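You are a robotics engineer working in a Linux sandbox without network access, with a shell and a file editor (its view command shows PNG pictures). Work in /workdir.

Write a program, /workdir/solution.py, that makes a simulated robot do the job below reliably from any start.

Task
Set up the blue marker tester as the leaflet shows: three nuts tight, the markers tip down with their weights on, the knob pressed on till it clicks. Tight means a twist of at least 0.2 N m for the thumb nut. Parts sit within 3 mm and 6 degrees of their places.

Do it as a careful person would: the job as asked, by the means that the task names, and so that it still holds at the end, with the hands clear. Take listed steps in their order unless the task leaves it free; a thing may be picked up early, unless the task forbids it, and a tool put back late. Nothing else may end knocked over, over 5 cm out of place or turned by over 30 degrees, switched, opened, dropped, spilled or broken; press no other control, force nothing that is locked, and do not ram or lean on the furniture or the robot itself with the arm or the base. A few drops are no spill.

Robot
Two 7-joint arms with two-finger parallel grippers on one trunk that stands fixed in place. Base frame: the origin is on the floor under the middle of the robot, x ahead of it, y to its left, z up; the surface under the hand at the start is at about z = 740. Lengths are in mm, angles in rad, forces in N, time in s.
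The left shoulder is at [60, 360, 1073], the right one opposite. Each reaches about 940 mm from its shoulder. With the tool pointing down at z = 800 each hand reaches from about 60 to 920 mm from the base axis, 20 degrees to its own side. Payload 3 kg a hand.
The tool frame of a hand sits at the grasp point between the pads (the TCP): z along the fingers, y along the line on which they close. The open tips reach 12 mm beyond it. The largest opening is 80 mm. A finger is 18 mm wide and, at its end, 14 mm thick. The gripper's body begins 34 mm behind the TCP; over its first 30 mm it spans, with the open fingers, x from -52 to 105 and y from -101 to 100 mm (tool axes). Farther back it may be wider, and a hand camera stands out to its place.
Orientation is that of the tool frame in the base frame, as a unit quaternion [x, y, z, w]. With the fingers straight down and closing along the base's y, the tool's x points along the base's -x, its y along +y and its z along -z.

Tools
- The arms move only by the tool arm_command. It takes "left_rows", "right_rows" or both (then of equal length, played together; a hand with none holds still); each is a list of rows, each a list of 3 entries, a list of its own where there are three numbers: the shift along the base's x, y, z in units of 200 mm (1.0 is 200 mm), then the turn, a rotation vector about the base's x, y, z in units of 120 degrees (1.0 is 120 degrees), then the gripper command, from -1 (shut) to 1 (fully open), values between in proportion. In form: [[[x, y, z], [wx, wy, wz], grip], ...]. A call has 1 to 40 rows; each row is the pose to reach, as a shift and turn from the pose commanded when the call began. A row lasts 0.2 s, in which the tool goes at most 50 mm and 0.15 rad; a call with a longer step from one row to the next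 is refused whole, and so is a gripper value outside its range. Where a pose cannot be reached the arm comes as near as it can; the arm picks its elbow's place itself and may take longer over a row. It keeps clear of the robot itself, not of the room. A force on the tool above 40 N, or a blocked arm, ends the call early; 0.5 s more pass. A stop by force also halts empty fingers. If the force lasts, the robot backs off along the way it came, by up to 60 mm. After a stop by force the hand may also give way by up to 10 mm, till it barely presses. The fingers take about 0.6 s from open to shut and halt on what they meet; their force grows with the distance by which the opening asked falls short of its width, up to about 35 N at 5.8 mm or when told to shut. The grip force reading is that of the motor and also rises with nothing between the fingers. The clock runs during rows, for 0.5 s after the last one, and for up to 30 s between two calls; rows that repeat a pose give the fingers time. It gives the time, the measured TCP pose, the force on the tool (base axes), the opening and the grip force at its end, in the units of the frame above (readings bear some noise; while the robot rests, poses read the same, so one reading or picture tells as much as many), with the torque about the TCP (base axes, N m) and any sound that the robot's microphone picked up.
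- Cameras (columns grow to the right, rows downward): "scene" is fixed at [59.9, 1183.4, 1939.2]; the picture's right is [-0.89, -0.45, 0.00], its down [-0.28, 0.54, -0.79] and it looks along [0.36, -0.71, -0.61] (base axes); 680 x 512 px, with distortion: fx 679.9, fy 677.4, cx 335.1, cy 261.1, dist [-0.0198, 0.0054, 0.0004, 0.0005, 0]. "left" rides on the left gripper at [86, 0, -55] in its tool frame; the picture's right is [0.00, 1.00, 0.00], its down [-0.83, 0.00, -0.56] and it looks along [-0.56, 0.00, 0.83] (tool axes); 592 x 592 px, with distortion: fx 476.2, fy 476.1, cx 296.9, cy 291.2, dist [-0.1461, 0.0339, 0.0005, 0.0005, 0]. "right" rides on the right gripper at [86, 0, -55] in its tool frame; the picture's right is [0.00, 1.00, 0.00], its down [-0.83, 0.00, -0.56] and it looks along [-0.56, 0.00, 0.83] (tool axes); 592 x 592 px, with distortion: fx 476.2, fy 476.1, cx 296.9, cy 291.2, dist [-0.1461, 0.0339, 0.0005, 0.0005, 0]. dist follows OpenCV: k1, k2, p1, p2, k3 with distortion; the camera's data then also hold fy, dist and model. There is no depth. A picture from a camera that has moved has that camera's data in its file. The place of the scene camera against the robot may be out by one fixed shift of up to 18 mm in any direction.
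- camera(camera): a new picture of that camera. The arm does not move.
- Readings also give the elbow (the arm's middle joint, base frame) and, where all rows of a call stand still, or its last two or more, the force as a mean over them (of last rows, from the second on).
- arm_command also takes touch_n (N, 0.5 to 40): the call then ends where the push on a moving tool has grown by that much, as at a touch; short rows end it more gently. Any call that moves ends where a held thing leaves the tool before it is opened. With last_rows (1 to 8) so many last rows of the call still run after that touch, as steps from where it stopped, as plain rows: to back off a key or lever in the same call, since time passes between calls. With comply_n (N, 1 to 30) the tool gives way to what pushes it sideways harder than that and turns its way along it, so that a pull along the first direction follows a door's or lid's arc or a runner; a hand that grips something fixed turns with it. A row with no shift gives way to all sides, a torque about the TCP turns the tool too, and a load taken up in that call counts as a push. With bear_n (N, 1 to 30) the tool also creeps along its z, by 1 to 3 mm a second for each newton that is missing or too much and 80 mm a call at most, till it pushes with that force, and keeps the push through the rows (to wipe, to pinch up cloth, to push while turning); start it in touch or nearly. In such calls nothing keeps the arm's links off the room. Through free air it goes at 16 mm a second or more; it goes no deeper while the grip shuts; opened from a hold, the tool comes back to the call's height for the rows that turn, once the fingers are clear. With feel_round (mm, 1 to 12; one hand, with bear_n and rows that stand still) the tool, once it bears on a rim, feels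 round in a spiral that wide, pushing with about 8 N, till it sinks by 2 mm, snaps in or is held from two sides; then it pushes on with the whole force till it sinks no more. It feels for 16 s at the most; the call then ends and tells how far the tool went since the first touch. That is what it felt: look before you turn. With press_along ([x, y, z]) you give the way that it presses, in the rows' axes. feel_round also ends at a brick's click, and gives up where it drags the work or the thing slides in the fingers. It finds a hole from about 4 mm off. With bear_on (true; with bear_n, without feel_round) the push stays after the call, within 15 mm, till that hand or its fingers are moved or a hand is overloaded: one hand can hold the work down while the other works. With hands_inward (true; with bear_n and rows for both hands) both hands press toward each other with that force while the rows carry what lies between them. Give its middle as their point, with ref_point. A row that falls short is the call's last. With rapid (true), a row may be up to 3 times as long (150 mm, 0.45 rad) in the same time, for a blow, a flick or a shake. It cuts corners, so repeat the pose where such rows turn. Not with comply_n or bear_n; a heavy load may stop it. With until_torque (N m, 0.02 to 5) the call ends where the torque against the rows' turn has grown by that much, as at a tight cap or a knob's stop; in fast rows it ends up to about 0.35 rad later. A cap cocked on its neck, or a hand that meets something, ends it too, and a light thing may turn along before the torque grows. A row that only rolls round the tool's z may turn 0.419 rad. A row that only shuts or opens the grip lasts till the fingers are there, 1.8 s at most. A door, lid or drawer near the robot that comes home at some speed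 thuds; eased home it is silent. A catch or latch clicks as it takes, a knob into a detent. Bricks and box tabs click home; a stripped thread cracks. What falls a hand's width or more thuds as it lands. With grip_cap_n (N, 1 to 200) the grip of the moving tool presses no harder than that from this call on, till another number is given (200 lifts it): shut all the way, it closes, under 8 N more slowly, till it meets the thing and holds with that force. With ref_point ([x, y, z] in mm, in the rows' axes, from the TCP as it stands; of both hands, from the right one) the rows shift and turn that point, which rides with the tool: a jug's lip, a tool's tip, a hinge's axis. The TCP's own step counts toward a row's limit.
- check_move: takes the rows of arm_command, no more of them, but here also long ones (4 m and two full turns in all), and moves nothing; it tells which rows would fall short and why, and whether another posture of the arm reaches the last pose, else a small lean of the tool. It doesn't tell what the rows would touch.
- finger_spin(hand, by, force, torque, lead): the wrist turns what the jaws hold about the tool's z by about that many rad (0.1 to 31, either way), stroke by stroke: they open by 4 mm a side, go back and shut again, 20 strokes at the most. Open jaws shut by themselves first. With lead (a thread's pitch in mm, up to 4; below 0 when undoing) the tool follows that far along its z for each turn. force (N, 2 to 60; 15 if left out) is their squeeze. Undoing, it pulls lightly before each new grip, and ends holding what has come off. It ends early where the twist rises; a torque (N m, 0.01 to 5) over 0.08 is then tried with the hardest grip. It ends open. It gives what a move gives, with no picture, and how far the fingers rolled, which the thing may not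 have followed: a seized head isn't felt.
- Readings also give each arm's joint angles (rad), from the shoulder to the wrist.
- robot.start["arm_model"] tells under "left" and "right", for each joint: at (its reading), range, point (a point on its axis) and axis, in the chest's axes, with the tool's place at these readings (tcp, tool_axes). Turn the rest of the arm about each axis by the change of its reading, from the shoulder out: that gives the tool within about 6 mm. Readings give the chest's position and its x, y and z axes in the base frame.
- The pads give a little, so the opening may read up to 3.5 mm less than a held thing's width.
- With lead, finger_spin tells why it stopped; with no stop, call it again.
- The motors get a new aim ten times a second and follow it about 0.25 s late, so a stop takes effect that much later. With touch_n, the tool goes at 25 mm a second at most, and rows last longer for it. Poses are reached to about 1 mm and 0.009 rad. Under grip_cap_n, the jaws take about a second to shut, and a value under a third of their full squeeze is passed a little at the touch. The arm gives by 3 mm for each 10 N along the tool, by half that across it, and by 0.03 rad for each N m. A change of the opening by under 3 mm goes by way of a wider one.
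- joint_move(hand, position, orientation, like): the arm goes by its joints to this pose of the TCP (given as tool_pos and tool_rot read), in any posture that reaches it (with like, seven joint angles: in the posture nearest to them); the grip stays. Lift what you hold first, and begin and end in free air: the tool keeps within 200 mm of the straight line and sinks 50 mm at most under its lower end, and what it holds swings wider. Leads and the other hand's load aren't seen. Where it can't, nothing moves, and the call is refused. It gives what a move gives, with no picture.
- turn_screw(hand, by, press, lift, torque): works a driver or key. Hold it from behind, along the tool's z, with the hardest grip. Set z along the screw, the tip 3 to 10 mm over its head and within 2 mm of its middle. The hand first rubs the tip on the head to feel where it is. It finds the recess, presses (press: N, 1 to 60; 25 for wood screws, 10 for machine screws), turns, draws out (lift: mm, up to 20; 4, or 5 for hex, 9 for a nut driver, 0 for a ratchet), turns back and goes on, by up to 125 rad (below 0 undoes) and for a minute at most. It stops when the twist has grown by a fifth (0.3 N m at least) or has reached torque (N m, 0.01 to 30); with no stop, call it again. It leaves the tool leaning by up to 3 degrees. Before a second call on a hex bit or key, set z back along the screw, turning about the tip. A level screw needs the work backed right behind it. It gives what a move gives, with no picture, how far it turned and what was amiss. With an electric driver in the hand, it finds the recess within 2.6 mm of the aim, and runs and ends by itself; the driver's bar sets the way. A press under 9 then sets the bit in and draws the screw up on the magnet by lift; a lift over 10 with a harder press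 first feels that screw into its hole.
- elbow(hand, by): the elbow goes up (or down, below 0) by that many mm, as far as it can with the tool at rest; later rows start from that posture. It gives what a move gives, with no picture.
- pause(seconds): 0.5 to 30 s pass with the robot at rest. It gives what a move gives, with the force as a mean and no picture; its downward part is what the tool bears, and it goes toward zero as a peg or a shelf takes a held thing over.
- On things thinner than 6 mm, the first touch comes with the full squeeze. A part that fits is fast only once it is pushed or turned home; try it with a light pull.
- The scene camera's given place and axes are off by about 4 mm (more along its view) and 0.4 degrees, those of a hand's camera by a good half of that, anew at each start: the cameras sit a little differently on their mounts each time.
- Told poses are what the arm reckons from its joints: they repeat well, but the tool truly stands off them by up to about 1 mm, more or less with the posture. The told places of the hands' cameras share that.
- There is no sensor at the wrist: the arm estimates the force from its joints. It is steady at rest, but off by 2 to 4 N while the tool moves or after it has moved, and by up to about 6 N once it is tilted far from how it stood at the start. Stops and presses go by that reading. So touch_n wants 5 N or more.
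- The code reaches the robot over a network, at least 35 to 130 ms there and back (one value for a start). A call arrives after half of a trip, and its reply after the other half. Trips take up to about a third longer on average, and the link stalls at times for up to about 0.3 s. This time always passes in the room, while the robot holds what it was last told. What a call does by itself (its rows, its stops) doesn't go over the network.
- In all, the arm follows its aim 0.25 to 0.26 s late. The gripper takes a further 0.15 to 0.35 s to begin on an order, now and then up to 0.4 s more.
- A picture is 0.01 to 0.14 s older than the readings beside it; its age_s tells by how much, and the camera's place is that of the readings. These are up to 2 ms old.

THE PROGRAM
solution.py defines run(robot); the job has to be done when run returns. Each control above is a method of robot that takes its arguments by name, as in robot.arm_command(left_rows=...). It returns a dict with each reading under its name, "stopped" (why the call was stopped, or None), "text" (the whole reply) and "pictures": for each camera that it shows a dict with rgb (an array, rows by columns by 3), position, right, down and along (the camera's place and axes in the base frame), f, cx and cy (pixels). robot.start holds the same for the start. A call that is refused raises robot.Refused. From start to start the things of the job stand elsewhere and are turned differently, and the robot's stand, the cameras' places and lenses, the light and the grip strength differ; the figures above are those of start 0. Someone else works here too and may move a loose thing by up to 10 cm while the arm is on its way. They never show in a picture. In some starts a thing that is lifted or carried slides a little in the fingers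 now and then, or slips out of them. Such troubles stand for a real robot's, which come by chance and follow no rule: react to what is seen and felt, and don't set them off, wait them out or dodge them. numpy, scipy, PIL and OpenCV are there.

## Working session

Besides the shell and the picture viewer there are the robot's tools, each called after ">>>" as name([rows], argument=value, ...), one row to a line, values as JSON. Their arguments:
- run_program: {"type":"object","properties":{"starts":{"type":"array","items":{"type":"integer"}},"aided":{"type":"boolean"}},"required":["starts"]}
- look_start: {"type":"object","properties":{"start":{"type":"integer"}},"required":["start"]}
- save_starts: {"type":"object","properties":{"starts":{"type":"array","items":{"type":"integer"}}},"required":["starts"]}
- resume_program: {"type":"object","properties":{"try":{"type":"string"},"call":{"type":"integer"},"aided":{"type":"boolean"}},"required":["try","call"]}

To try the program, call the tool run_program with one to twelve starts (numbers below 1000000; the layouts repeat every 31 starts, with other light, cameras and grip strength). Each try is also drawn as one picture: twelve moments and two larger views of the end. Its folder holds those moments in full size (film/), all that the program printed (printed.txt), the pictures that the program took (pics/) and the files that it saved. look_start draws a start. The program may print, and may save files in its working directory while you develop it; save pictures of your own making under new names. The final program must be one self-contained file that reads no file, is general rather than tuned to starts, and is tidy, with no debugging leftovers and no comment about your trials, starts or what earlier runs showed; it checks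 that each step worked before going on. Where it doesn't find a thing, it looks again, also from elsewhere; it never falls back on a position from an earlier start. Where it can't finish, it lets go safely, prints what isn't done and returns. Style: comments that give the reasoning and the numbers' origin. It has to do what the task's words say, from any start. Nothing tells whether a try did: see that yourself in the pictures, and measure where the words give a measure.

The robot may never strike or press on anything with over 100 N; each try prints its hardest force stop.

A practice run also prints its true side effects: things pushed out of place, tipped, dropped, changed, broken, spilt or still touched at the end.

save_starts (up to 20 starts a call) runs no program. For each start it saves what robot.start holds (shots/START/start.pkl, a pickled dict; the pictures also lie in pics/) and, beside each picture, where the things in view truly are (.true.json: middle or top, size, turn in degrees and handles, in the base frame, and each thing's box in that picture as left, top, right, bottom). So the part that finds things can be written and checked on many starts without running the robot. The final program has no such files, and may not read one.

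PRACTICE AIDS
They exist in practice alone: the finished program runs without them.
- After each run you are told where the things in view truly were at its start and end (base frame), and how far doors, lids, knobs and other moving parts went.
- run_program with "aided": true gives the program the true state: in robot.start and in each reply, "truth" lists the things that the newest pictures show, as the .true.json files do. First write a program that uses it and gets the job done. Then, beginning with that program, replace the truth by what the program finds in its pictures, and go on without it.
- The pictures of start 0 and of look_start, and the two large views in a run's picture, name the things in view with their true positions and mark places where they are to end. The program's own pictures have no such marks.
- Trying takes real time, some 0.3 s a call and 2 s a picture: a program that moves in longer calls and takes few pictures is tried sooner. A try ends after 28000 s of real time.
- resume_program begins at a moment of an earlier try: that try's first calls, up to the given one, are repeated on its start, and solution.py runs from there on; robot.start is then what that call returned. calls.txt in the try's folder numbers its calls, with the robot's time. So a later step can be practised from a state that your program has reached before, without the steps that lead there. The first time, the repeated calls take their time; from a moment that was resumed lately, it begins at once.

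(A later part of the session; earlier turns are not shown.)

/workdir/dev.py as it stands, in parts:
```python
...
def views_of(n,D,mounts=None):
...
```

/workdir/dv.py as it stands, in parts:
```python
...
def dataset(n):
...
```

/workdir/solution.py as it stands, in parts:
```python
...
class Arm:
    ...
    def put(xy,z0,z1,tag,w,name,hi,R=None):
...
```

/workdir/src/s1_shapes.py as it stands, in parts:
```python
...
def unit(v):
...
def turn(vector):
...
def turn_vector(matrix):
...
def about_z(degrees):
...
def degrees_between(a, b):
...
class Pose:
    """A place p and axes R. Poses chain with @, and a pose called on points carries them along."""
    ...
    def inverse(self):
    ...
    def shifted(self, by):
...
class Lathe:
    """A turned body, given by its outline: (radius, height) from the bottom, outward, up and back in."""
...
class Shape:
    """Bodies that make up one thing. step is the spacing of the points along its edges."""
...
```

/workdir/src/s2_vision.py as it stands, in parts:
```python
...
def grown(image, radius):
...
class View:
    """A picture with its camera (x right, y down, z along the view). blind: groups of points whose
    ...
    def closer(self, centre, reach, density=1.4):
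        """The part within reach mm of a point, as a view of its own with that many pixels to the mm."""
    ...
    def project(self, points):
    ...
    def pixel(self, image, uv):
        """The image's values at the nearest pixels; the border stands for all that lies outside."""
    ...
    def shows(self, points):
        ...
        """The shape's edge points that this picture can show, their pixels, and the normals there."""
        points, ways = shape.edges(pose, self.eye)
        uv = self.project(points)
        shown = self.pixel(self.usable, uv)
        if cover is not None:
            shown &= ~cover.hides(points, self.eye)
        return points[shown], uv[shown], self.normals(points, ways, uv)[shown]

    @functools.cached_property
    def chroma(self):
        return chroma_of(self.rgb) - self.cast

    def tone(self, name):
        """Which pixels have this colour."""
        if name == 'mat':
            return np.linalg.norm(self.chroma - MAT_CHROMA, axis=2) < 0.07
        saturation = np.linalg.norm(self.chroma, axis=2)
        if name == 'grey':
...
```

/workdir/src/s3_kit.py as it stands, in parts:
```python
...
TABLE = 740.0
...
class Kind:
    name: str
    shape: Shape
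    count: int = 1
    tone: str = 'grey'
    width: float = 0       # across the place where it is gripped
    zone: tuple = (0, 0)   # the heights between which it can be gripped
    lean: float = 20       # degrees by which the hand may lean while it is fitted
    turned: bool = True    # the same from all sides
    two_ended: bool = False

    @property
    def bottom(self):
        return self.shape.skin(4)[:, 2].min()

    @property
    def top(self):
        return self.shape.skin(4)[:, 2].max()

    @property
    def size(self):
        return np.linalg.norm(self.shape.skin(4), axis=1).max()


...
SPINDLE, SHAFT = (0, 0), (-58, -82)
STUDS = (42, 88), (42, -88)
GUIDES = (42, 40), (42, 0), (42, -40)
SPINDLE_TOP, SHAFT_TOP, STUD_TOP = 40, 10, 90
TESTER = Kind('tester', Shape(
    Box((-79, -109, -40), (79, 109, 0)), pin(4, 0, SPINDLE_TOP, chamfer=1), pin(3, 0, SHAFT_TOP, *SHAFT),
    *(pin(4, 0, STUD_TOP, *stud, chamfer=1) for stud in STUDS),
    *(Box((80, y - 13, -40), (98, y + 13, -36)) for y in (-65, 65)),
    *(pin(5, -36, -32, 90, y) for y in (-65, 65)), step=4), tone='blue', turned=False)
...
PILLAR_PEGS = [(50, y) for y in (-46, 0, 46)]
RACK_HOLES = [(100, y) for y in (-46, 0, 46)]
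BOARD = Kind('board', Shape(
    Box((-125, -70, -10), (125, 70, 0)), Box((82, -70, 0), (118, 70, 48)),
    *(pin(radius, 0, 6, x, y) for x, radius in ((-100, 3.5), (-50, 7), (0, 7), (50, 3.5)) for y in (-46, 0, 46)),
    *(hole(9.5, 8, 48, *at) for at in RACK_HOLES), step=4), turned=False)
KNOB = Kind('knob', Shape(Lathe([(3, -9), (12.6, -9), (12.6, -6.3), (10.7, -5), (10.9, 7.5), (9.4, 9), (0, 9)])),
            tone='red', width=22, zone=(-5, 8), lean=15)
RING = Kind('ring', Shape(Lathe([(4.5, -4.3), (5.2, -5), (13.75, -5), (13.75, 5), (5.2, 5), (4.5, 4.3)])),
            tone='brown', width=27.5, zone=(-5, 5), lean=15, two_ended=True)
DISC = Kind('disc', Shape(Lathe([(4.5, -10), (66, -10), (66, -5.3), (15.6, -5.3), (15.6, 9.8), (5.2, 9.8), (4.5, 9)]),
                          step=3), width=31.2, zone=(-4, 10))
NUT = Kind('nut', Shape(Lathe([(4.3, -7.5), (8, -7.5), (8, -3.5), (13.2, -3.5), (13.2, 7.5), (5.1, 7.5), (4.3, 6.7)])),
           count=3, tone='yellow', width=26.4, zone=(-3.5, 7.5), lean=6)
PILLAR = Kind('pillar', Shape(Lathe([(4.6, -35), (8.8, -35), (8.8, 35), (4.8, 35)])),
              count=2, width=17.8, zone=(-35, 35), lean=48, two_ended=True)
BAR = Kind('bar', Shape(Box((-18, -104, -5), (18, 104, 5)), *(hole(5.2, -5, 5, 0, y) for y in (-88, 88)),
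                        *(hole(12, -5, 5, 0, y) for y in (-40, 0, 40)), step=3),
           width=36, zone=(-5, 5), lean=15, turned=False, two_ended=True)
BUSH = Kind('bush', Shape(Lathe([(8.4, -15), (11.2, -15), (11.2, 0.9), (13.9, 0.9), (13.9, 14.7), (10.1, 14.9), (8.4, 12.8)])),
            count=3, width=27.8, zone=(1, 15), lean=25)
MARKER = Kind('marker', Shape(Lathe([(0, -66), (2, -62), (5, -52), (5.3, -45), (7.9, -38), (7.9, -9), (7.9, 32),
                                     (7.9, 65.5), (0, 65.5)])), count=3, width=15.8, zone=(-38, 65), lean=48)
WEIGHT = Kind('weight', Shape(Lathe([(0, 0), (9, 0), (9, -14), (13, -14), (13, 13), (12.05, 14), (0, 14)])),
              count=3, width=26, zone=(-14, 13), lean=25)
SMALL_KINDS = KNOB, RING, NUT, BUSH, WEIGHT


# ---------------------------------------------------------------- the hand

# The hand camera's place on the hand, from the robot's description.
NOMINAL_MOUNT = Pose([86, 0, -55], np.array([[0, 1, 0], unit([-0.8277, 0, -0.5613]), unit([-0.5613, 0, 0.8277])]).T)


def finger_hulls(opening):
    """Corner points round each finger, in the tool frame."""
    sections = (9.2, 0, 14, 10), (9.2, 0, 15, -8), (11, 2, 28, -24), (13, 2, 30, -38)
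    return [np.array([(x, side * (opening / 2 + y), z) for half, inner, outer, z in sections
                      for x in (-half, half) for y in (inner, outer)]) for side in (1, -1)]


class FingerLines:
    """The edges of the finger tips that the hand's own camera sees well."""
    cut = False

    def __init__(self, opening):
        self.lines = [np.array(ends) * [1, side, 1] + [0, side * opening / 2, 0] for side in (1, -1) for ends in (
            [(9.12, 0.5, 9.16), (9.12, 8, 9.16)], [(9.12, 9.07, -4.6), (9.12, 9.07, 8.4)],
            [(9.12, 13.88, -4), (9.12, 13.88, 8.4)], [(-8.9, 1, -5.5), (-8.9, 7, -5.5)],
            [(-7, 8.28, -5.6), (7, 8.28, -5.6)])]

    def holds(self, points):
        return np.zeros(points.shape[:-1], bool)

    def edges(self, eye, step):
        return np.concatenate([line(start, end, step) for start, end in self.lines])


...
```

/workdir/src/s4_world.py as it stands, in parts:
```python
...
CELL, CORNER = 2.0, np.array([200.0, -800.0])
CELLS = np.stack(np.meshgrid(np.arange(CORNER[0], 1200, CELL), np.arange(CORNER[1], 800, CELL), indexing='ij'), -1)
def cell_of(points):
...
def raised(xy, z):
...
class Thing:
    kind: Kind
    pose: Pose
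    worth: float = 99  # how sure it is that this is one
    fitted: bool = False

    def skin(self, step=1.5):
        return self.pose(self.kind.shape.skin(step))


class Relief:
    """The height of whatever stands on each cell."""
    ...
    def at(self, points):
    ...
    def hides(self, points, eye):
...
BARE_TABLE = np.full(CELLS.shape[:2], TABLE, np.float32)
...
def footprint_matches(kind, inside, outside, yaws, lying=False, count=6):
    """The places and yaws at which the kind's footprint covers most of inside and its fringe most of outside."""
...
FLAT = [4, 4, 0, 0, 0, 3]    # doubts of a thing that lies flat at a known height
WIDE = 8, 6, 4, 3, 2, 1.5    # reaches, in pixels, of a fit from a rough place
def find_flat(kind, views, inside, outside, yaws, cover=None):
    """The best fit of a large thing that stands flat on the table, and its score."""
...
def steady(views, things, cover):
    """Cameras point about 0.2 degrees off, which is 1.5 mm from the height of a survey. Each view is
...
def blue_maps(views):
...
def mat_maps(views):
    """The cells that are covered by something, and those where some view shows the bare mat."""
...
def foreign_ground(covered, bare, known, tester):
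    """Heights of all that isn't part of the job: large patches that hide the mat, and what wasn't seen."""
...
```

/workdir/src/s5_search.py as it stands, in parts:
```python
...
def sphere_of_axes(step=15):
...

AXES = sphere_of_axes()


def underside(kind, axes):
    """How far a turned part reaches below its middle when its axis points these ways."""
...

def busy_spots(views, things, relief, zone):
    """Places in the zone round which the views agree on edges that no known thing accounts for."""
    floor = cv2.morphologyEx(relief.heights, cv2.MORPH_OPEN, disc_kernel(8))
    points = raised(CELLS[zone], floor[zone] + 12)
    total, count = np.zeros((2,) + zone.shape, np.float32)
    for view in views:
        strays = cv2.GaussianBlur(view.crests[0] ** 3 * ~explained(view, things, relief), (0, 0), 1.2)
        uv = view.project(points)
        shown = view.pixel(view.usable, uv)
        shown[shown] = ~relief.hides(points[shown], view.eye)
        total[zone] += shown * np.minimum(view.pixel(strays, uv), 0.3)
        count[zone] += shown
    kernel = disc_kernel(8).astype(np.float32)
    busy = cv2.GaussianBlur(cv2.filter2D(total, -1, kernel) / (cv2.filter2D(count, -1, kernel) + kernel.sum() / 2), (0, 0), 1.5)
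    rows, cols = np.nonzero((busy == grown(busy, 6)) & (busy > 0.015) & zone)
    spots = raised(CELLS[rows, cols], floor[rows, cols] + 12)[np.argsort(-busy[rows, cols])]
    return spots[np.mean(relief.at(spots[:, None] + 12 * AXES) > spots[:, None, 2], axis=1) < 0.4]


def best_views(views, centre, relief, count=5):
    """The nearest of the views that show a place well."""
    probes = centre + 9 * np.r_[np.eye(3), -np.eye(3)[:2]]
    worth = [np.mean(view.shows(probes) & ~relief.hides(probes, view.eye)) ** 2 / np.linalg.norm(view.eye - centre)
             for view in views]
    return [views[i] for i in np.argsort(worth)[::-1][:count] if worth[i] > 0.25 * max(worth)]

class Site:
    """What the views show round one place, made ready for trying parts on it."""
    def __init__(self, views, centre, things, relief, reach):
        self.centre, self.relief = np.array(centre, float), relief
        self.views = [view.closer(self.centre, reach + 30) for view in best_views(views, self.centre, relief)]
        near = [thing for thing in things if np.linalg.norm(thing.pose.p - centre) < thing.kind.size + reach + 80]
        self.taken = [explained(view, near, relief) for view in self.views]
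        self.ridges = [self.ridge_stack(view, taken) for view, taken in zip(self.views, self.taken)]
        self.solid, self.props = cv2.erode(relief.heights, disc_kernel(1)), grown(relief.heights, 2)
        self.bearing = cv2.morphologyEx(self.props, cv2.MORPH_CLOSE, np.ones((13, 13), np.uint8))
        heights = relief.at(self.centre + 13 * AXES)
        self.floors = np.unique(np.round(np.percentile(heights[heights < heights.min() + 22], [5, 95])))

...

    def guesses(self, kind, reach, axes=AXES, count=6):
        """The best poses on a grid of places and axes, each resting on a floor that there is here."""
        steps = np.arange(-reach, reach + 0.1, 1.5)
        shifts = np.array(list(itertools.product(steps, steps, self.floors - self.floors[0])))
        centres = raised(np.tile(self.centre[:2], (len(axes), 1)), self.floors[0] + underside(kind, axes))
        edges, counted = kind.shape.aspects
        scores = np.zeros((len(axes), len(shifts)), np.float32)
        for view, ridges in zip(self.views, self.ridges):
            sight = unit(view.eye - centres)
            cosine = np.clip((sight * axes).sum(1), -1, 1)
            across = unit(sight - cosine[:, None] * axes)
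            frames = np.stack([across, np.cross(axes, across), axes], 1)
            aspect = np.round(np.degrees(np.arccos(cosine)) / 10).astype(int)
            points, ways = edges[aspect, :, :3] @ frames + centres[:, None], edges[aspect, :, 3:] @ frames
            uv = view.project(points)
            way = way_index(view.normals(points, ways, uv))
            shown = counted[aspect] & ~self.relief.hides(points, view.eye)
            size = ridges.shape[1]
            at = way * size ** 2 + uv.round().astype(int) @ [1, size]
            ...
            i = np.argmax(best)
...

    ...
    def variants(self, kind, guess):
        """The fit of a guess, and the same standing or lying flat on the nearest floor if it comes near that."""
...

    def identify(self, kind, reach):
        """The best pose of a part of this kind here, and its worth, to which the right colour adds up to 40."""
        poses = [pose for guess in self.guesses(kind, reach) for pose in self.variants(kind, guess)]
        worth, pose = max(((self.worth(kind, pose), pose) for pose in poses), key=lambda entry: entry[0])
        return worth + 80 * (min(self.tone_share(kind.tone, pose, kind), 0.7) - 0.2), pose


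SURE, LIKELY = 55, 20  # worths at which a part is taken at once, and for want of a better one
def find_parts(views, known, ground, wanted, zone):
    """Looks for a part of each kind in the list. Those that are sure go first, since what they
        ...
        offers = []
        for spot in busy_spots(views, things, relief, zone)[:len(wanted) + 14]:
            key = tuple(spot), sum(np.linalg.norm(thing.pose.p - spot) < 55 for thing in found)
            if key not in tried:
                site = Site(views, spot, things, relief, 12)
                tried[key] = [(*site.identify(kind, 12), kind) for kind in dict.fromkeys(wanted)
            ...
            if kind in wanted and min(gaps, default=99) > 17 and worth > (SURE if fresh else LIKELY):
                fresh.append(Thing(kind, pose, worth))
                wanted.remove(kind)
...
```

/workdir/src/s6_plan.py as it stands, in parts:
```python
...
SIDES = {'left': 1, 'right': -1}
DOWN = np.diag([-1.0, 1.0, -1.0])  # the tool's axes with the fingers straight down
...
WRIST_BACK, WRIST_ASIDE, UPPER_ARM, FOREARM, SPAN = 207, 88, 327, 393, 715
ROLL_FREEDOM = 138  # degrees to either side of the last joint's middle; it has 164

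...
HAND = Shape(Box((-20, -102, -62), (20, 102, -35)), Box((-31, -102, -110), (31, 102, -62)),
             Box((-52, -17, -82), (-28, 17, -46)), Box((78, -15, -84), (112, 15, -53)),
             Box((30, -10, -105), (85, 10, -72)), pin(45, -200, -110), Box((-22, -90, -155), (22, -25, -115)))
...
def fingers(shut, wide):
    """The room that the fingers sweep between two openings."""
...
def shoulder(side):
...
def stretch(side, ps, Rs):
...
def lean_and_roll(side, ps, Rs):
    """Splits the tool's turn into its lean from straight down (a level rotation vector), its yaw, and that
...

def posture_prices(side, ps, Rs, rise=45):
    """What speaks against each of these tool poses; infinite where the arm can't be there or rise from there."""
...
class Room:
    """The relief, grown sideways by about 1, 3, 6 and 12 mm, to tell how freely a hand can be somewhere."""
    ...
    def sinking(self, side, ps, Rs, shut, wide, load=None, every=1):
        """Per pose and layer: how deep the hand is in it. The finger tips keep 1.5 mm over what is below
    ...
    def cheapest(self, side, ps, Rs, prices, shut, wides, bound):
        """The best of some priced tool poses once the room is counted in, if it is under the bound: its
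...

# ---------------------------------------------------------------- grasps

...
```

```bash
cd /workdir; python - <<'E'
s=open('src/s6_plan.py').read()
a=s.index("# ---------------------------------------------------------------- grasps")
s=s[:a]+'''def between(side, start, end, shares):
    """Tool poses on the way from start to end. The yaw goes round the way that the last joint can."""
    leans, yaws, _ = lean_and_roll(side, np.array([start.p, end.p]), np.array([start.R, end.R]))
    weights = np.c_[1 - shares, shares]
    return weights @ [start.p, end.p], turn(weights @ leans) @ turn(np.outer(weights @ yaws, UP)) @ DOWN


def sweep(side, start, end):
    """The mm and the radians between two tool poses."""
    leans, yaws, _ = lean_and_roll(side, np.array([start.p, end.p]), np.array([start.R, end.R]))
    return np.linalg.norm(end.p - start.p), np.linalg.norm(leans[1] - leans[0]) + abs(yaws[1] - yaws[0])


def route(room, side, start, end, shut, wide, load):
    """The two corners of the lowest way up, across and down that keeps 14 mm above everything."""
    length, angle = sweep(side, start, end)
    shares = np.linspace(0, 1, int(max(length / 12, angle / 0.08)) + 2)
    lifts = np.maximum(room.sinking(side, *between(side, start, end, shares), shut, wide, load)[:, -1] + 14, 0)
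    slopes = np.arange(-300, 301, 5.0)
    firsts = np.max(lifts - slopes[:, None] * shares, axis=1)
    i = np.argmin(firsts ** 2 + (firsts + slopes) ** 2)
    return start.shifted(firsts[i] * UP), end.shifted((firsts[i] + slopes[i]) * UP)


# ---------------------------------------------------------------- grasps

@dataclass(eq=False)
class Grasp:
    tool: Pose    # in the part's frame
    pitch: float  # degrees between the fingers and the part's axis
    price: float


@functools.cache
def grasps(kind):
    """Ways to pinch a part across its axis, the surest first: those in which the pads cover much of it."""
    low, high = kind.zone
    axis = np.outer(np.arange(low + 0.25, high, 0.5), UP)
    across = Pose(R=about_z(90 * (kind is BAR)))
    skin = across.inverse()(kind.shape.skin(4))
    pitches = [0] + [sign * a for a in (3, 6, 10, 15, 20, 25, 31, 37, 42, 47, 55, 133, 140) for sign in (1, -1)]
    found = []
    for pitch in pitches:
        R = turn([0, np.radians(pitch), 0]) @ DOWN
        # The finger tips' corners are 12 mm beyond the grasp point and 9 mm beside it.
        tips = 12 * abs(R[2, 2]) + 9 * abs(R[2, 0]) + 1.8
        floor = DISC_FACE if kind is DISC else max(kind.bottom, high - 38)
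        heights = floor + tips + np.array([0, 2.5, 5, 9, 13, 16.2, -4])
        # A part that lies on the table is gripped above its axis, so that the tips stay clear.
        asides = (0, -20, 20) if kind is BAR else (0, np.sign(pitch) * (17 - kind.width / 2))[:1 + (abs(pitch) > 28)]
        for height, aside in itertools.product(heights, asides):
            tool = Pose([aside, 0, height], R)
            # The pads reach from -9 to 9 across the fingers and from -7.5 to 10 along them.
            x, _, z = tool.inverse()(axis + [aside * (kind is BAR), 0, 0]).T
            covered = 0.5 * np.count_nonzero((np.abs(x) < 8.5) & (z > -7.5) & (z < 10))
            inside = tool.inverse()(skin)
            if covered >= 4.5 and not (HAND.holds(inside - 4 * UP).any() or
                                       fingers(kind.width + 2, kind.width + 14).holds(inside - 1.5 * UP).any()):
                found.append(Grasp(across @ tool, pitch, 6 * (1 - min(covered / min(high - low, 15), 1)) ** 1.5
                                   + (pitch / 30) ** 2 * (abs(pitch) < 90) + abs(aside) / 10))
    return sorted(found, key=lambda grasp: grasp.price)


def yaws_about(pose, angles, tool):
    frames = pose.R @ turn(np.outer(np.radians(angles), UP))
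    return frames @ tool.p + pose.p, frames @ tool.R


def round_about(kind, pose, tool):
    """The tool poses that hold a part this way, from all the sides from which it is alike."""
    return yaws_about(pose, np.arange(0, 360, 7.5 if kind.turned else 180), tool)


def ends_of(thing):
    """The poses that a thing can be taken to have: one that is alike at both ends has two."""
    poses = [thing.pose] + [thing.pose @ Pose(R=DOWN)] * thing.kind.two_ended
    return [pose for pose in poses if not thing.kind.two_ended or pose.tilt < 115]


@dataclass
class Plan:
    price: float
    side: str
    grasp: Grasp
    pick: Pose
    opening: float
    place: Pose

    @property
    def source(self):
        return self.pick @ self.grasp.tool.inverse()

    @property
    def target(self):
        return self.place @ self.grasp.tool.inverse()


def plan_move(room, thing, rests, sides=tuple(SIDES), barred=()):
    """The best way to take a thing and set it down, or None. rests gives, for a grasp, groups of tool poses
    in which it may be set down, each with a price and the height from which it has to come."""
    kind, best, options = thing.kind, None, []
    for grasp, side, part in itertools.product(grasps(kind), sides, ends_of(thing)):
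        ps, Rs = round_about(kind, part, grasp.tool)
        if Rs[:, 2, 2].min() > -0.55 or (side, grasp.pitch) in barred:
            continue
        picks = ps, Rs, posture_prices(side, ps, Rs, 60)
        for extra, ps, Rs, rise in rests(grasp) if np.isfinite(picks[2].min()) else ():
            places = ps, Rs, posture_prices(side, ps, Rs, rise)
            options.append((grasp.price + extra + picks[2].min() + places[2].min(), extra, side, grasp, picks, places))
    for least, extra, side, grasp, picks, places in sorted(options, key=lambda option: option[0]):
        bound = best.price - 0.2 if best else 99
        if least >= bound:
            break
        bound -= grasp.price + extra
        picking, pick, opening = room.cheapest(side, *picks, kind.width, kind.width + np.array([14, 7]), bound - places[2].min())
        if pick:
            placing, place, _ = room.cheapest(side, *places, kind.width, [kind.width + RELEASE], bound - picking)
            if place:
                best = Plan(grasp.price + extra + picking + placing, side, grasp, pick, opening, place)
    return best


def seated_at(kind, goal, rise):
    """For plan_move: the part is to be fitted at the goal."""
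    return lambda grasp: [(0, *round_about(kind, goal, grasp.tool), rise)] * (abs(grasp.pitch) <= kind.lean)


def on_table(kind, spots):
    """For plan_move: the part is to stand at one of the spots. Let go within 15 degrees of that, it rocks
    upright. One that is upside down is first laid on its side; a marker can only lie."""
    def rests(grasp):
        lying = kind is MARKER or abs(grasp.pitch) > 90
        steep = abs(grasp.pitch) > 30 and kind.size < 30
        for slant, drop in itertools.product((0, 8, 15) if steep else (0,), (0, 3)):
            R = turn([0, -np.sign(grasp.pitch + 0.1) * np.radians(90 * lying + slant), 0])
            height = TABLE + drop + (underside(kind, R[:, 2]) if kind.turned else -kind.bottom)
            if (R @ grasp.tool.axis)[2] < -0.55 and (drop == 0 or abs(grasp.pitch) > 30):
                for price, spot, yaws in spots:
                    yield (price + slant / 4 + drop + 20 * (abs(grasp.pitch) > 90),
                           *yaws_about(Pose([*spot, height]), yaws, Pose(R=R) @ grasp.tool), 40)
    return rests


def free_spots(relief, kind, near, goal):
    """Bare places for a part, with a price and the yaws at which it fits there: the best one that both hands
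    reach, and the best one for the hand that is nearer to the goal. What the hand must pass over is kept away."""
    clear, tall = (cv2.distanceTransform((relief.heights < TABLE + height).astype(np.uint8), cv2.DIST_L2, 5) * CELL
                   for height in (1, 39))
    cells = CELLS[::4, ::4].reshape(-1, 2)
    distances = np.array([np.linalg.norm(cells - shoulder(side)[:2], axis=-1) for side in SIDES])
    nearer = np.argmin([np.linalg.norm(goal - shoulder(side)) for side in SIDES])
    long = kind in (BAR, MARKER)
    found = []
    for price, distance in (0, distances.max(0)), (1, distances[nearer]):
        able = cells[(distance < 740) & (distances.min(0) > 400) & (cells[:, 0] > 430)]
        choices = []
        for yaw in (0, 45, 90, 135) if long else (0,):
            along = about_z(yaw)[:2, int(kind is BAR)] * long
            spine = able[:, None] + np.linspace(-1, 1, 15)[:, None] * along * (kind.size - kind.width / 2)
            gap = clear[cell_of(spine)].min(1) - (kind.width / 2 if long else kind.size)
            worth = np.minimum(gap, 38) + 0.2 * np.minimum(tall[cell_of(able)], 130) - 0.02 * np.linalg.norm(able - near[:2], axis=1)
            i = np.argmax(worth - 99 * (gap < 6))
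            choices.append((price + (64 - worth[i]) / 10 + 99 * (gap[i] < 6), able[i], np.arange(yaw, 360, 180 if long else 15)))
        found += sorted(choices, key=lambda choice: choice[0])[:2]
    return found


def plan_strokes(room, nut):
    """The hand that turns a nut best, its first pose, and the degrees that it can then turn clockwise."""
    best = 0, None, None, 0
    for side, pitch in itertools.product(SIDES, (0, 3, -3, 6, -6, 10, -10, 15, -15)):
        R = turn([0, np.radians(pitch), 0]) @ DOWN
        ps, Rs = round_about(NUT, nut, Pose([0, 0, 7.8 + abs(pitch) / 8], R))
        roll = lean_and_roll(side, ps, Rs)[2]
        free = (np.abs(roll) < np.radians(116)) & (stretch(side, ps + 15 * UP, Rs) < SPAN)
        if free.any():
            free[free] = room.sinking(side, ps[free], Rs[free], NUT.width, NUT.width + RELEASE)[:, 2] <= 0
        for is_free, run in itertools.groupby(np.argsort(-roll), key=lambda i: free[i]):
            run = list(run)
            angle = 7.5 * (len(run) - 1)
            # Only a hand that stands straight on the nut may roll fast.
            worth = angle / (1 + 0.3 * abs(pitch)) * is_free
            if worth > best[0]:
                best = worth, side, Pose(ps[run[0]], Rs[run[0]]), angle
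    return best[1:]
'''
s=s.replace("def posture_prices(side, ps, Rs, rise=45):","def posture_prices(side, ps, Rs, rise):")
s=s.replace("ROLL_FREEDOM = 138","RELEASE = 10  # mm by which the fingers open to let go\nROLL_FREEDOM = 138")
open('src/s6_plan.py','w').write(s)
s=open('src/s3_kit.py').read()
s=s.replace("DISC = Kind('disc', Shape(Lathe([(4.5, -10), (66, -10), (66, -5.3), (15.6, -5.3), (15.6, 9.8), (5.2, 9.8), (4.5, 9)]),\n                          step=3), width=31.2, zone=(-4, 10))",
"DISC_FACE = -5.3\nDISC = Kind('disc', Shape(Lathe([(4.5, -10), (66, -10), (66, DISC_FACE), (15.6, DISC_FACE), (15.6, 9.8), (5.2, 9.8),\n                                 (4.5, 9)]), step=3), width=31.2, zone=(-4, 10))")
s=s.replace("zone=(-3.5, 7.5), lean=6)","zone=(-3.5, 7.5), lean=15)")
s=s.replace("""    @property
    def bottom(self):""","""    @functools.cached_property
    def bottom(self):""").replace("""    @property
    def top(self):""","""    @functools.cached_property
    def top(self):""").replace("""    @property
    def size(self):""","""    @functools.cached_property
    def size(self):""")
s=s.replace("SMALL_KINDS = KNOB, RING, NUT, BUSH, WEIGHT\n",'''SMALL_KINDS = KNOB, RING, NUT, BUSH, WEIGHT
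PITCH = 1.25  # of the M8 threads


@dataclass(eq=False)
class Step:
    title: str
    kind: Kind
    at: tuple          # where on the tester
    seat: float        # the height of the part's middle over the tester's top, once it is home
    mouth: float       # the height of the top of what it goes onto or into
    mate: Kind = TESTER
    colour: str = ''
    thing: object = None  # the part, once it is there
    done: bool = False
    failures: int = 0


def leaflet():
    """The leaflet's steps 2 to 10. It asks for the markers black, blue, red from the left."""
    hands, thirds = ('left', 'right'), ('left', 'middle', 'right')
    return [Step('the knob', KNOB, SHAFT, 9, SHAFT_TOP),
            Step('the thrust ring', RING, SPINDLE, 5, SPINDLE_TOP),
            Step('the disc', DISC, SPINDLE, 20, SPINDLE_TOP),
            Step('the nut on the spindle', NUT, SPINDLE, 37.5, SPINDLE_TOP),
            *(Step(f'the {name} pillar', PILLAR, at, 35, STUD_TOP) for name, at in zip(hands, STUDS)),
            Step('the bar', BAR, GUIDES[1], 75, STUD_TOP),
            *(Step(f'the {name} nut', NUT, at, 87.5, STUD_TOP) for name, at in zip(hands, STUDS)),
            *(Step(f'the {name} bush', BUSH, at, 79, 80, BAR) for name, at in zip(thirds, GUIDES)),
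            *(Step(f'the {colour} marker', MARKER, at, 82, 94, BUSH, colour) for colour, at in zip(('black', 'blue', 'red'), GUIDES)),
            *(Step(f'the {name} weight', WEIGHT, at, 148, 148, MARKER) for name, at in zip(thirds, GUIDES))]
''')
open('src/s3_kit.py','w').write(s)
s=open('src/s4_world.py').read()
s=s.replace("    worth: float = 99  # how sure it is that this is one\n    fitted: bool = False","    worth: float = 99  # how sure it is that this is one\n    colour: str = ''\n    fitted: bool = False\n    views: tuple = ()  # pictures that show it as it lies now")
open('src/s4_world.py','w').write(s)

s=open('src/s5_search.py').read()
s=s.replace('''def busy_spots(views, things, relief, zone):
    """Places in the zone round which the views agree on edges that no known thing accounts for."""''','''def busy_spots(views, things, relief, zone, wanted):
    """Places in the zone round which the views agree on edges that no known thing accounts for."""''')
s=s.replace('''    rows, cols = np.nonzero((busy == grown(busy, 6)) & (busy > 0.015) & zone)
    spots = raised(CELLS[rows, cols], floor[rows, cols] + 12)[np.argsort(-busy[rows, cols])]
    return spots[np.mean(relief.at(spots[:, None] + 12 * AXES) > spots[:, None, 2], axis=1) < 0.4]''','''    rows, cols = np.nonzero((busy == grown(busy, 6)) & (busy > 0.015) & zone)
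    peaks = CELLS[rows, cols][np.argsort(-busy[rows, cols])]
    # A long part gives several peaks, none of them at its middle.
    middles = [pose.p[:2] for kind in (PILLAR, MARKER) if kind in wanted for pose in
               footprint_matches(kind, busy * zone, 0 * busy, range(0, 180, 10), lying=True, count=18)]
    spots = []
    for xy in [*middles, *peaks]:
        spot = np.r_[xy, floor[cell_of(xy)] + 12]
        if np.mean(relief.at(spot + 12 * AXES) > spot[2]) < 0.4 and all(np.linalg.norm(spot - other) > 10 for other in spots):
            spots.append(spot)
    return spots[:len(wanted) + 14 + len(middles) // 3]''')
s=s.replace("for spot in busy_spots(views, things, relief, zone)[:len(wanted) + 14]:","for spot in busy_spots(views, things, relief, zone, wanted):")
s=s.replace("site = Site(views, spot, things, relief, 12)","site = Site(views, spot, things, relief, 22 + max(kind.size for kind in wanted))")
s=s.replace("view.closer(self.centre, reach + 30)","view.closer(self.centre, reach)").replace("thing.kind.size + reach + 80]","thing.kind.size + reach + 50]")
s=s.replace("AXES = sphere_of_axes()\n","AXES = sphere_of_axes()\n# A long part stands or lies about level, and its heading has to be tried more finely.\nLONG_AXES = np.array([UP, *(axis for axis in sphere_of_axes(4.5) if abs(axis[2]) < 0.1)])\n")
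s=s.replace("def guesses(self, kind, reach, axes=AXES, count=6):","def guesses(self, kind, reach, count=6):")
s=s.replace("        steps = np.arange(-reach","        axes = LONG_AXES if kind.size > 30 else AXES\n        steps = np.arange(-reach")
s=s.replace("fresh.append(Thing(kind, pose, worth))","fresh.append(Thing(kind, pose, worth, views=tuple(views)))")
s+='''

def marker_colour(views, pose, relief):
    """By the band at the marker's upper end."""
    points = pose(np.outer(np.arange(38, 63, 3), UP))
    shares = {tone: np.concatenate([view.pixel(view.tone(tone), view.project(points))[
        view.shows(points) & ~relief.hides(points, view.eye)] for view in best_views(views, points[4], relief)] + [[False]]).mean()
        for tone in ('red', 'blue')}
    tone = max(shares, key=shares.get)
    return tone if shares[tone] > 0.5 else 'black'
'''
open('src/s5_search.py','w').write(s)
E
cat > src/s7_arm.py <<'E'


# ---------------------------------------------------------------- the arms

ROW_SHIFT, ROW_TURN = 45, 0.14  # mm and radians per row, a little under the robot's limits
ROW_ROLL = 0.4                  # the same for a row that only rolls about the fingers


class Trouble(Exception):
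    """A move didn't go as planned; the scene has to be looked at again."""


class Hands:
    """The two arms and their latest readings."""

    def __init__(self, robot):
        self.robot, self.readings = robot, robot.start
        self.arms = {side: Arm(self, side) for side in SIDES}

    def drive(self, paths, **options):
        """Plays rows of (pose, opening) for one arm or both. Gives the reason of a stop, or None."""
        origins = {arm: arm.pose for arm in paths}
        length = max(map(len, paths.values()))
        for first in range(0, length, 40):
            rows = {}
            for arm, path in paths.items():
                origin = origins[arm]
                piece = (path + path[-1:] * length)[first:min(first + 40, length)]
                rows[arm.side + '_rows'] = [[((pose.p - origin.p) / 200).tolist(),
                                             (turn_vector(pose.R @ origin.R.T) / np.radians(120)).tolist(),
                                             float(opening) / 40 - 1] for pose, opening in piece]
                origins[arm], arm.opening = piece[-1]
            self.readings = self.robot.arm_command(**rows, **options)
            if self.readings['stopped']:
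                return self.readings['stopped']
        return None


class Arm:
    def __init__(self, hands, side):
        self.hands, self.side = hands, side
        self.opening = self.width          # as last told
        self.mount, self.cast = None, None  # of its camera, once they are measured
        self.thing, self.held = None, None  # what it holds, and that thing's pose in the tool frame

    def reading(self, name):
        return self.hands.readings[f'{self.side}_{name}']

    @property
    def pose(self):
        return Pose(self.reading('tool_pos'), Rotation.from_quat(self.reading('tool_rot')).as_matrix())

    @property
    def width(self):
        return self.reading('grip_width')

    def leg(self, start, end, step=ROW_SHIFT, opening=None):
        """The rows of a straight move."""
        length, angle = sweep(self.side, start, end)
        count = int(max(length / step, angle / ROW_TURN)) + 1
        return [(Pose(p, R), self.opening if opening is None else opening)
                for p, R in zip(*between(self.side, start, end, np.arange(1, count + 1) / count))]

    def play(self, rows, **options):
        """Plays rows; only a stop that the options ask for is no trouble."""
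        stop = self.hands.drive({self: rows}, **options)
        if self.thing and self.opening == 0 and not self.grips(self.thing.kind):
            name, self.thing = self.thing.kind.name, None
            raise Trouble(f'the {name} slipped out of the {self.side} hand')
        if stop and not options:
            raise Trouble(f'the {self.side} arm was stopped: {stop}')
        return stop

    def grips(self, kind):
        """The pads give, so the opening reads up to 3.5 mm less than what they hold."""
        return kind.width - 4.5 < self.width < kind.width + 3

    def move(self, end, step=ROW_SHIFT, **options):
        return self.play(self.leg(self.pose, end, step), **options)

    def feel(self, end, force):
        """Moves slowly, and tells whether it met something on the way."""
        return bool(self.move(end, 5, touch_n=force))

    def set_fingers(self, opening):
        self.play([(self.pose, opening)])

    def travel(self, room, end, opening=None):
        """Up, across and down. The arm lags, so it rests for a row or two at each corner."""
        start = self.pose
        widths = sorted([self.width, self.width if opening is None else opening])
        load = self.held(self.thing.kind.shape.skin(4)) if self.thing else None
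        first, second = route(room, self.side, start, end, *widths, load)
        up = self.leg(start, first) if first.p[2] > start.p[2] + 0.5 else []
        across = self.leg(first, second, opening=opening)
        down = self.leg(second, end, opening=opening) if second.p[2] > end.p[2] + 0.5 else []
        self.play(up + up[-1:] + across + across[-1:] + across[-1:] * bool(down) + down + down[-1:])

    def picture(self):
        return self.hands.robot.camera(camera=self.side)['pictures'][self.side], self.pose, self.width

    def view(self, picture, tool, width):
        return View(picture, tool @ self.mount, self.cast, [tool(hull) for hull in finger_hulls(width)])

    def look(self):
        return self.view(*self.picture())


def looking_from(side, eye, yaw, pitch):
    """The tool pose that puts the camera at eye, or as near to it as the arm reaches."""
    R = about_z(yaw) @ turn([0, np.radians(pitch), 0]) @ DOWN
    pose = Pose(eye - R @ NOMINAL_MOUNT.p, R)
    while stretch(side, pose.p, pose.R) > 705:
        pose = pose.shifted(5 * unit(shoulder(side) - pose.p) * [1, 1, 0])
    return pose
E
cat > src/s8_scene.py <<'E'


# ---------------------------------------------------------------- the scene

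# The survey: where the left and the right camera go, from the tester's middle, and the hands' yaw and
# pitch. From 400 mm over the mat each place is seen twice or more; the last two stops look straight
# down into the gap behind the tester.
SURVEY = (((-270, 400), (-270, 20), 0, 18), ((-270, 200), (-270, -200), 0, 18),
          ((-90, 170), (-70, -220), 0, 15), ((-70, 400), (-90, 20), 0, 15),
          ((110, 380), (110, 20), 180, 34), ((110, 170), (110, -190), 180, 34))
SEEN = 0.27  # share of its edges from which a thing counts as seen where it was expected


class Scene:
    """What is known about the things on the table."""

    def __init__(self):
        self.things, self.ground, self.tester = [], None, None

    def relief(self, *gone):
        return Relief(self.ground, self.without(*gone))

    def room(self, *gone):
        return Room(self.relief(*gone))

    def without(self, *gone):
        return [thing for thing in self.things if thing not in gone]

    def loose(self, *kinds):
        return [thing for thing in self.things if thing.kind in kinds and not thing.fitted]

    def missing(self, *kinds):
        return [kind for kind in kinds for _ in range(kind.count - sum(thing.kind is kind for thing in self.things))]

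    def goal(self, step):
        return self.tester.pose @ Pose([*step.at, step.seat])

    def site(self, views, thing, reach=12):
        return Site(views, thing.pose.p, self.without(thing), self.relief(thing), thing.kind.size + reach + 10)

    def take_stock(self, views):
        """Finds all that is loose anew: the large things by their footprints, then the small ones."""
        before = self.loose(PILLAR, MARKER)
        if not self.tester:
            self.tester = Thing(TESTER, find_flat(TESTER, views, *blue_maps(views), range(-45, 45, 5))[0], fitted=True)
        self.things = [self.tester] + [thing for thing in self.without(self.tester) if thing.fitted]
        covered, bare = mat_maps(views)
        large = [self.tester]
        for kind in self.missing(BOARD, DISC, BAR):
            known = Relief(BARE_TABLE, self.things)
            free = known.heights == TABLE
            yaws = {BOARD: range(-180, 180, 4), DISC: [0], BAR: range(0, 180, 4)}[kind]
            pose, score = find_flat(kind, views, covered * free, np.maximum(bare, 0.7 * ~free).astype(np.float32), yaws, known)
            if score > SEEN:
                large.append(Thing(kind, pose, views=tuple(views)))
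                self.things.append(large[-1])
        known = Relief(BARE_TABLE, self.things)
        steady(views, large, known)
        for thing in large[1:]:
            thing.pose = fit(thing.kind.shape, thing.pose, views, FLAT, cover=known)[0]
        if self.ground is None:
            self.ground = foreign_ground(covered, bare, known, self.tester.pose)
        self.find_racked(views, before)
        self.things += find_parts(views, self.things, self.ground, self.missing(*SMALL_KINDS, PILLAR, MARKER),
                                  ~grown(self.ground > TABLE, 5))
        for marker in self.loose(MARKER):
            marker.colour = marker_colour(views, marker.pose, self.relief(marker))

    def find_racked(self, views, before):
        """Pillars and markers are looked for first on the board, and where they were last put."""
        places = [(thing.kind, thing.pose) for thing in before]
        for board in self.loose(BOARD):
            places += [(PILLAR, board.pose @ Pose([*at, 35])) for at in PILLAR_PEGS]
            places += [(MARKER, board.pose @ Pose([*at, 70])) for at in RACK_HOLES]
        relief = self.relief()
        fits = [(kind, *fit(kind.shape, pose, best_views(views, pose.p, relief), [2, 2, 0, 2, 2, 4], WIDE, relief))
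                for kind, pose in places]
        for kind, pose, score in sorted(fits, key=lambda entry: -entry[2]):
            if score > SEEN and self.missing(kind) and all(np.linalg.norm(pose.p - other.pose.p) > 14 for other in self.loose(kind)):
                self.things.append(Thing(kind, pose, 100 * score, views=tuple(views)))

    def find_again(self, thing, view):
        """Where a close view shows a thing that is about to be taken, or None if it isn't there."""
        kind = thing.kind
        if kind.size > 30:
            pose, score = fit(kind.shape, thing.pose, [view.closer(thing.pose.p, kind.size + 25, 2.2)],
                              [3, 3, 0, *[2 * (kind.turned and kind is not DISC and thing.pose.tilt < 20)] * 2, 3],
                              (12, 8, 6, 4, 3, 2, 1.5), self.relief(thing))
            return pose if score > SEEN else None
        site = self.site([view], thing)
        if not site.views:
            return None
        worth, pose = site.identify(kind, 9, thing.pose)
        return pose if worth > LIKELY else None
E
python - <<'E'
s=open('/workdir/src/s5_search.py').read()
s=s.replace('''    def identify(self, kind, reach):
        """The best pose of a part of this kind here, and its worth, to which the right colour adds up to 40."""
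        poses = [pose for guess in self.guesses(kind, reach) for pose in self.variants(kind, guess)]
        worth, pose = max(((self.worth(kind, pose), pose) for pose in poses), key=lambda entry: entry[0])
''','''    def identify(self, kind, reach, expected=None):
        """The best pose of a part of this kind here, and its worth, to which the right colour adds up to 40.
        A pose that points as the expected one does is favoured."""
        guesses = self.guesses(kind, reach) + [expected] * (expected is not None)
        found = [(self.worth(kind, pose), pose) for guess in guesses for pose in self.variants(kind, guess)]
        worth, pose = max(found, key=lambda entry: entry[0] + 25 * (
            expected is not None and degrees_between(entry[1].axis, expected.axis) < 15))
''')
open('/workdir/src/s5_search.py','w').write(s)
E
cat > /tmp/e.py <<'E'
import sys; sys.path.insert(0,'/workdir')
from dev import *
NAMES={'thrust ring':'ring','thumb nut':'nut','guide bush':'bush','load weight':'weight','speed knob':'knob'}
def one(n):
    D,th,T=dataset(n); VV=views_of(n,D); V=VV[:12]; t0=time.time()
    sc=Scene(); sc.take_stock(V); dt=time.time()-t0
    got=sc.loose(*SMALL_KINDS)
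    s=''; th=[x for x in th if x['name'] in NAMES]
    for x in th:
        m=[t for t in got if t.kind.name==NAMES[x['name']] and np.linalg.norm(t.pose.p-x['centre'])<4]
        if not m: s+=f" MISS {x['name']} {x['centre']} T{x['tilt']:.0f}"
        else:
            t=m[0].pose.tilt
            if m[0].kind is RING: t=min(t,180-t)
            if abs(t-x['tilt'])>7: s+=f" TILT {m[0].kind.name} {x['tilt']:.0f}->{t:.0f}"
    f=lambda t:f'{t.kind.name} {t.pose.p.round()} T{t.pose.tilt:.0f} w{t.worth:.0f}'
    c=''
    for t in got:
        for v in VV[12:]:
            if np.linalg.norm(v.project(t.pose.p)-296)<25:
                site=sc.site([v],t)
                if not site.views: continue
                w,p=site.identify(t.kind,9,t.pose); e=np.linalg.norm(p.p-t.pose.p); a=degrees_between(p.axis,t.pose.axis)
                if w<45 or e>2.5 or a>8: c+=f' [{f(t)}: w{w:.0f} d{e:.1f} a{a:.0f}]'
    print(n,len(sc.things),f'{dt:.0f}s',[(t.colour[:3] or 'p',round(t.worth)) for t in sorted(sc.loose(PILLAR,MARKER),key=lambda t:(t.kind.name,t.pose.p[1]))],'worst',f(min(got,key=lambda t:t.worth)),s,c,flush=True)
    return [(t.kind.name,t.pose.p,t.pose.R,t.colour) for t in sc.things],sc.ground
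if __name__=='__main__':
    from multiprocessing import Pool
    cv2.setNumThreads(1)
    ns=list(map(int,sys.argv[1:])) or range(31)
    r=Pool(2).map(one,ns,1)
    if len(ns)==31: pickle.dump(r,open('/workdir/worlds.pkl','wb'))
E
export OMP_NUM_THREADS=1; (python /tmp/e.py > /tmp/e.log 2>&1 &) ; sleep 100; cat /tmp/e.log
```

```text
1 20 31s [('blu', 49), ('bla', 48), ('red', 48), ('p', 78), ('p', 85)] worst weight [ 513. -167.  764.] T0 w73  
2 20 29s [('blu', 49), ('bla', 47), ('red', 43), ('p', 82), ('p', 87)] worst weight [512. -12. 754.] T0 w96  
0 19 74s [('blu', 42), ('bla', 35), ('p', 69), ('p', 75)] worst weight [876. 275. 754.] T0 w53  
3 20 29s [('blu', 39), ('bla', 31), ('red', 31), ('p', 65), ('p', 68)] worst weight [584. 174. 764.] T0 w74  
```

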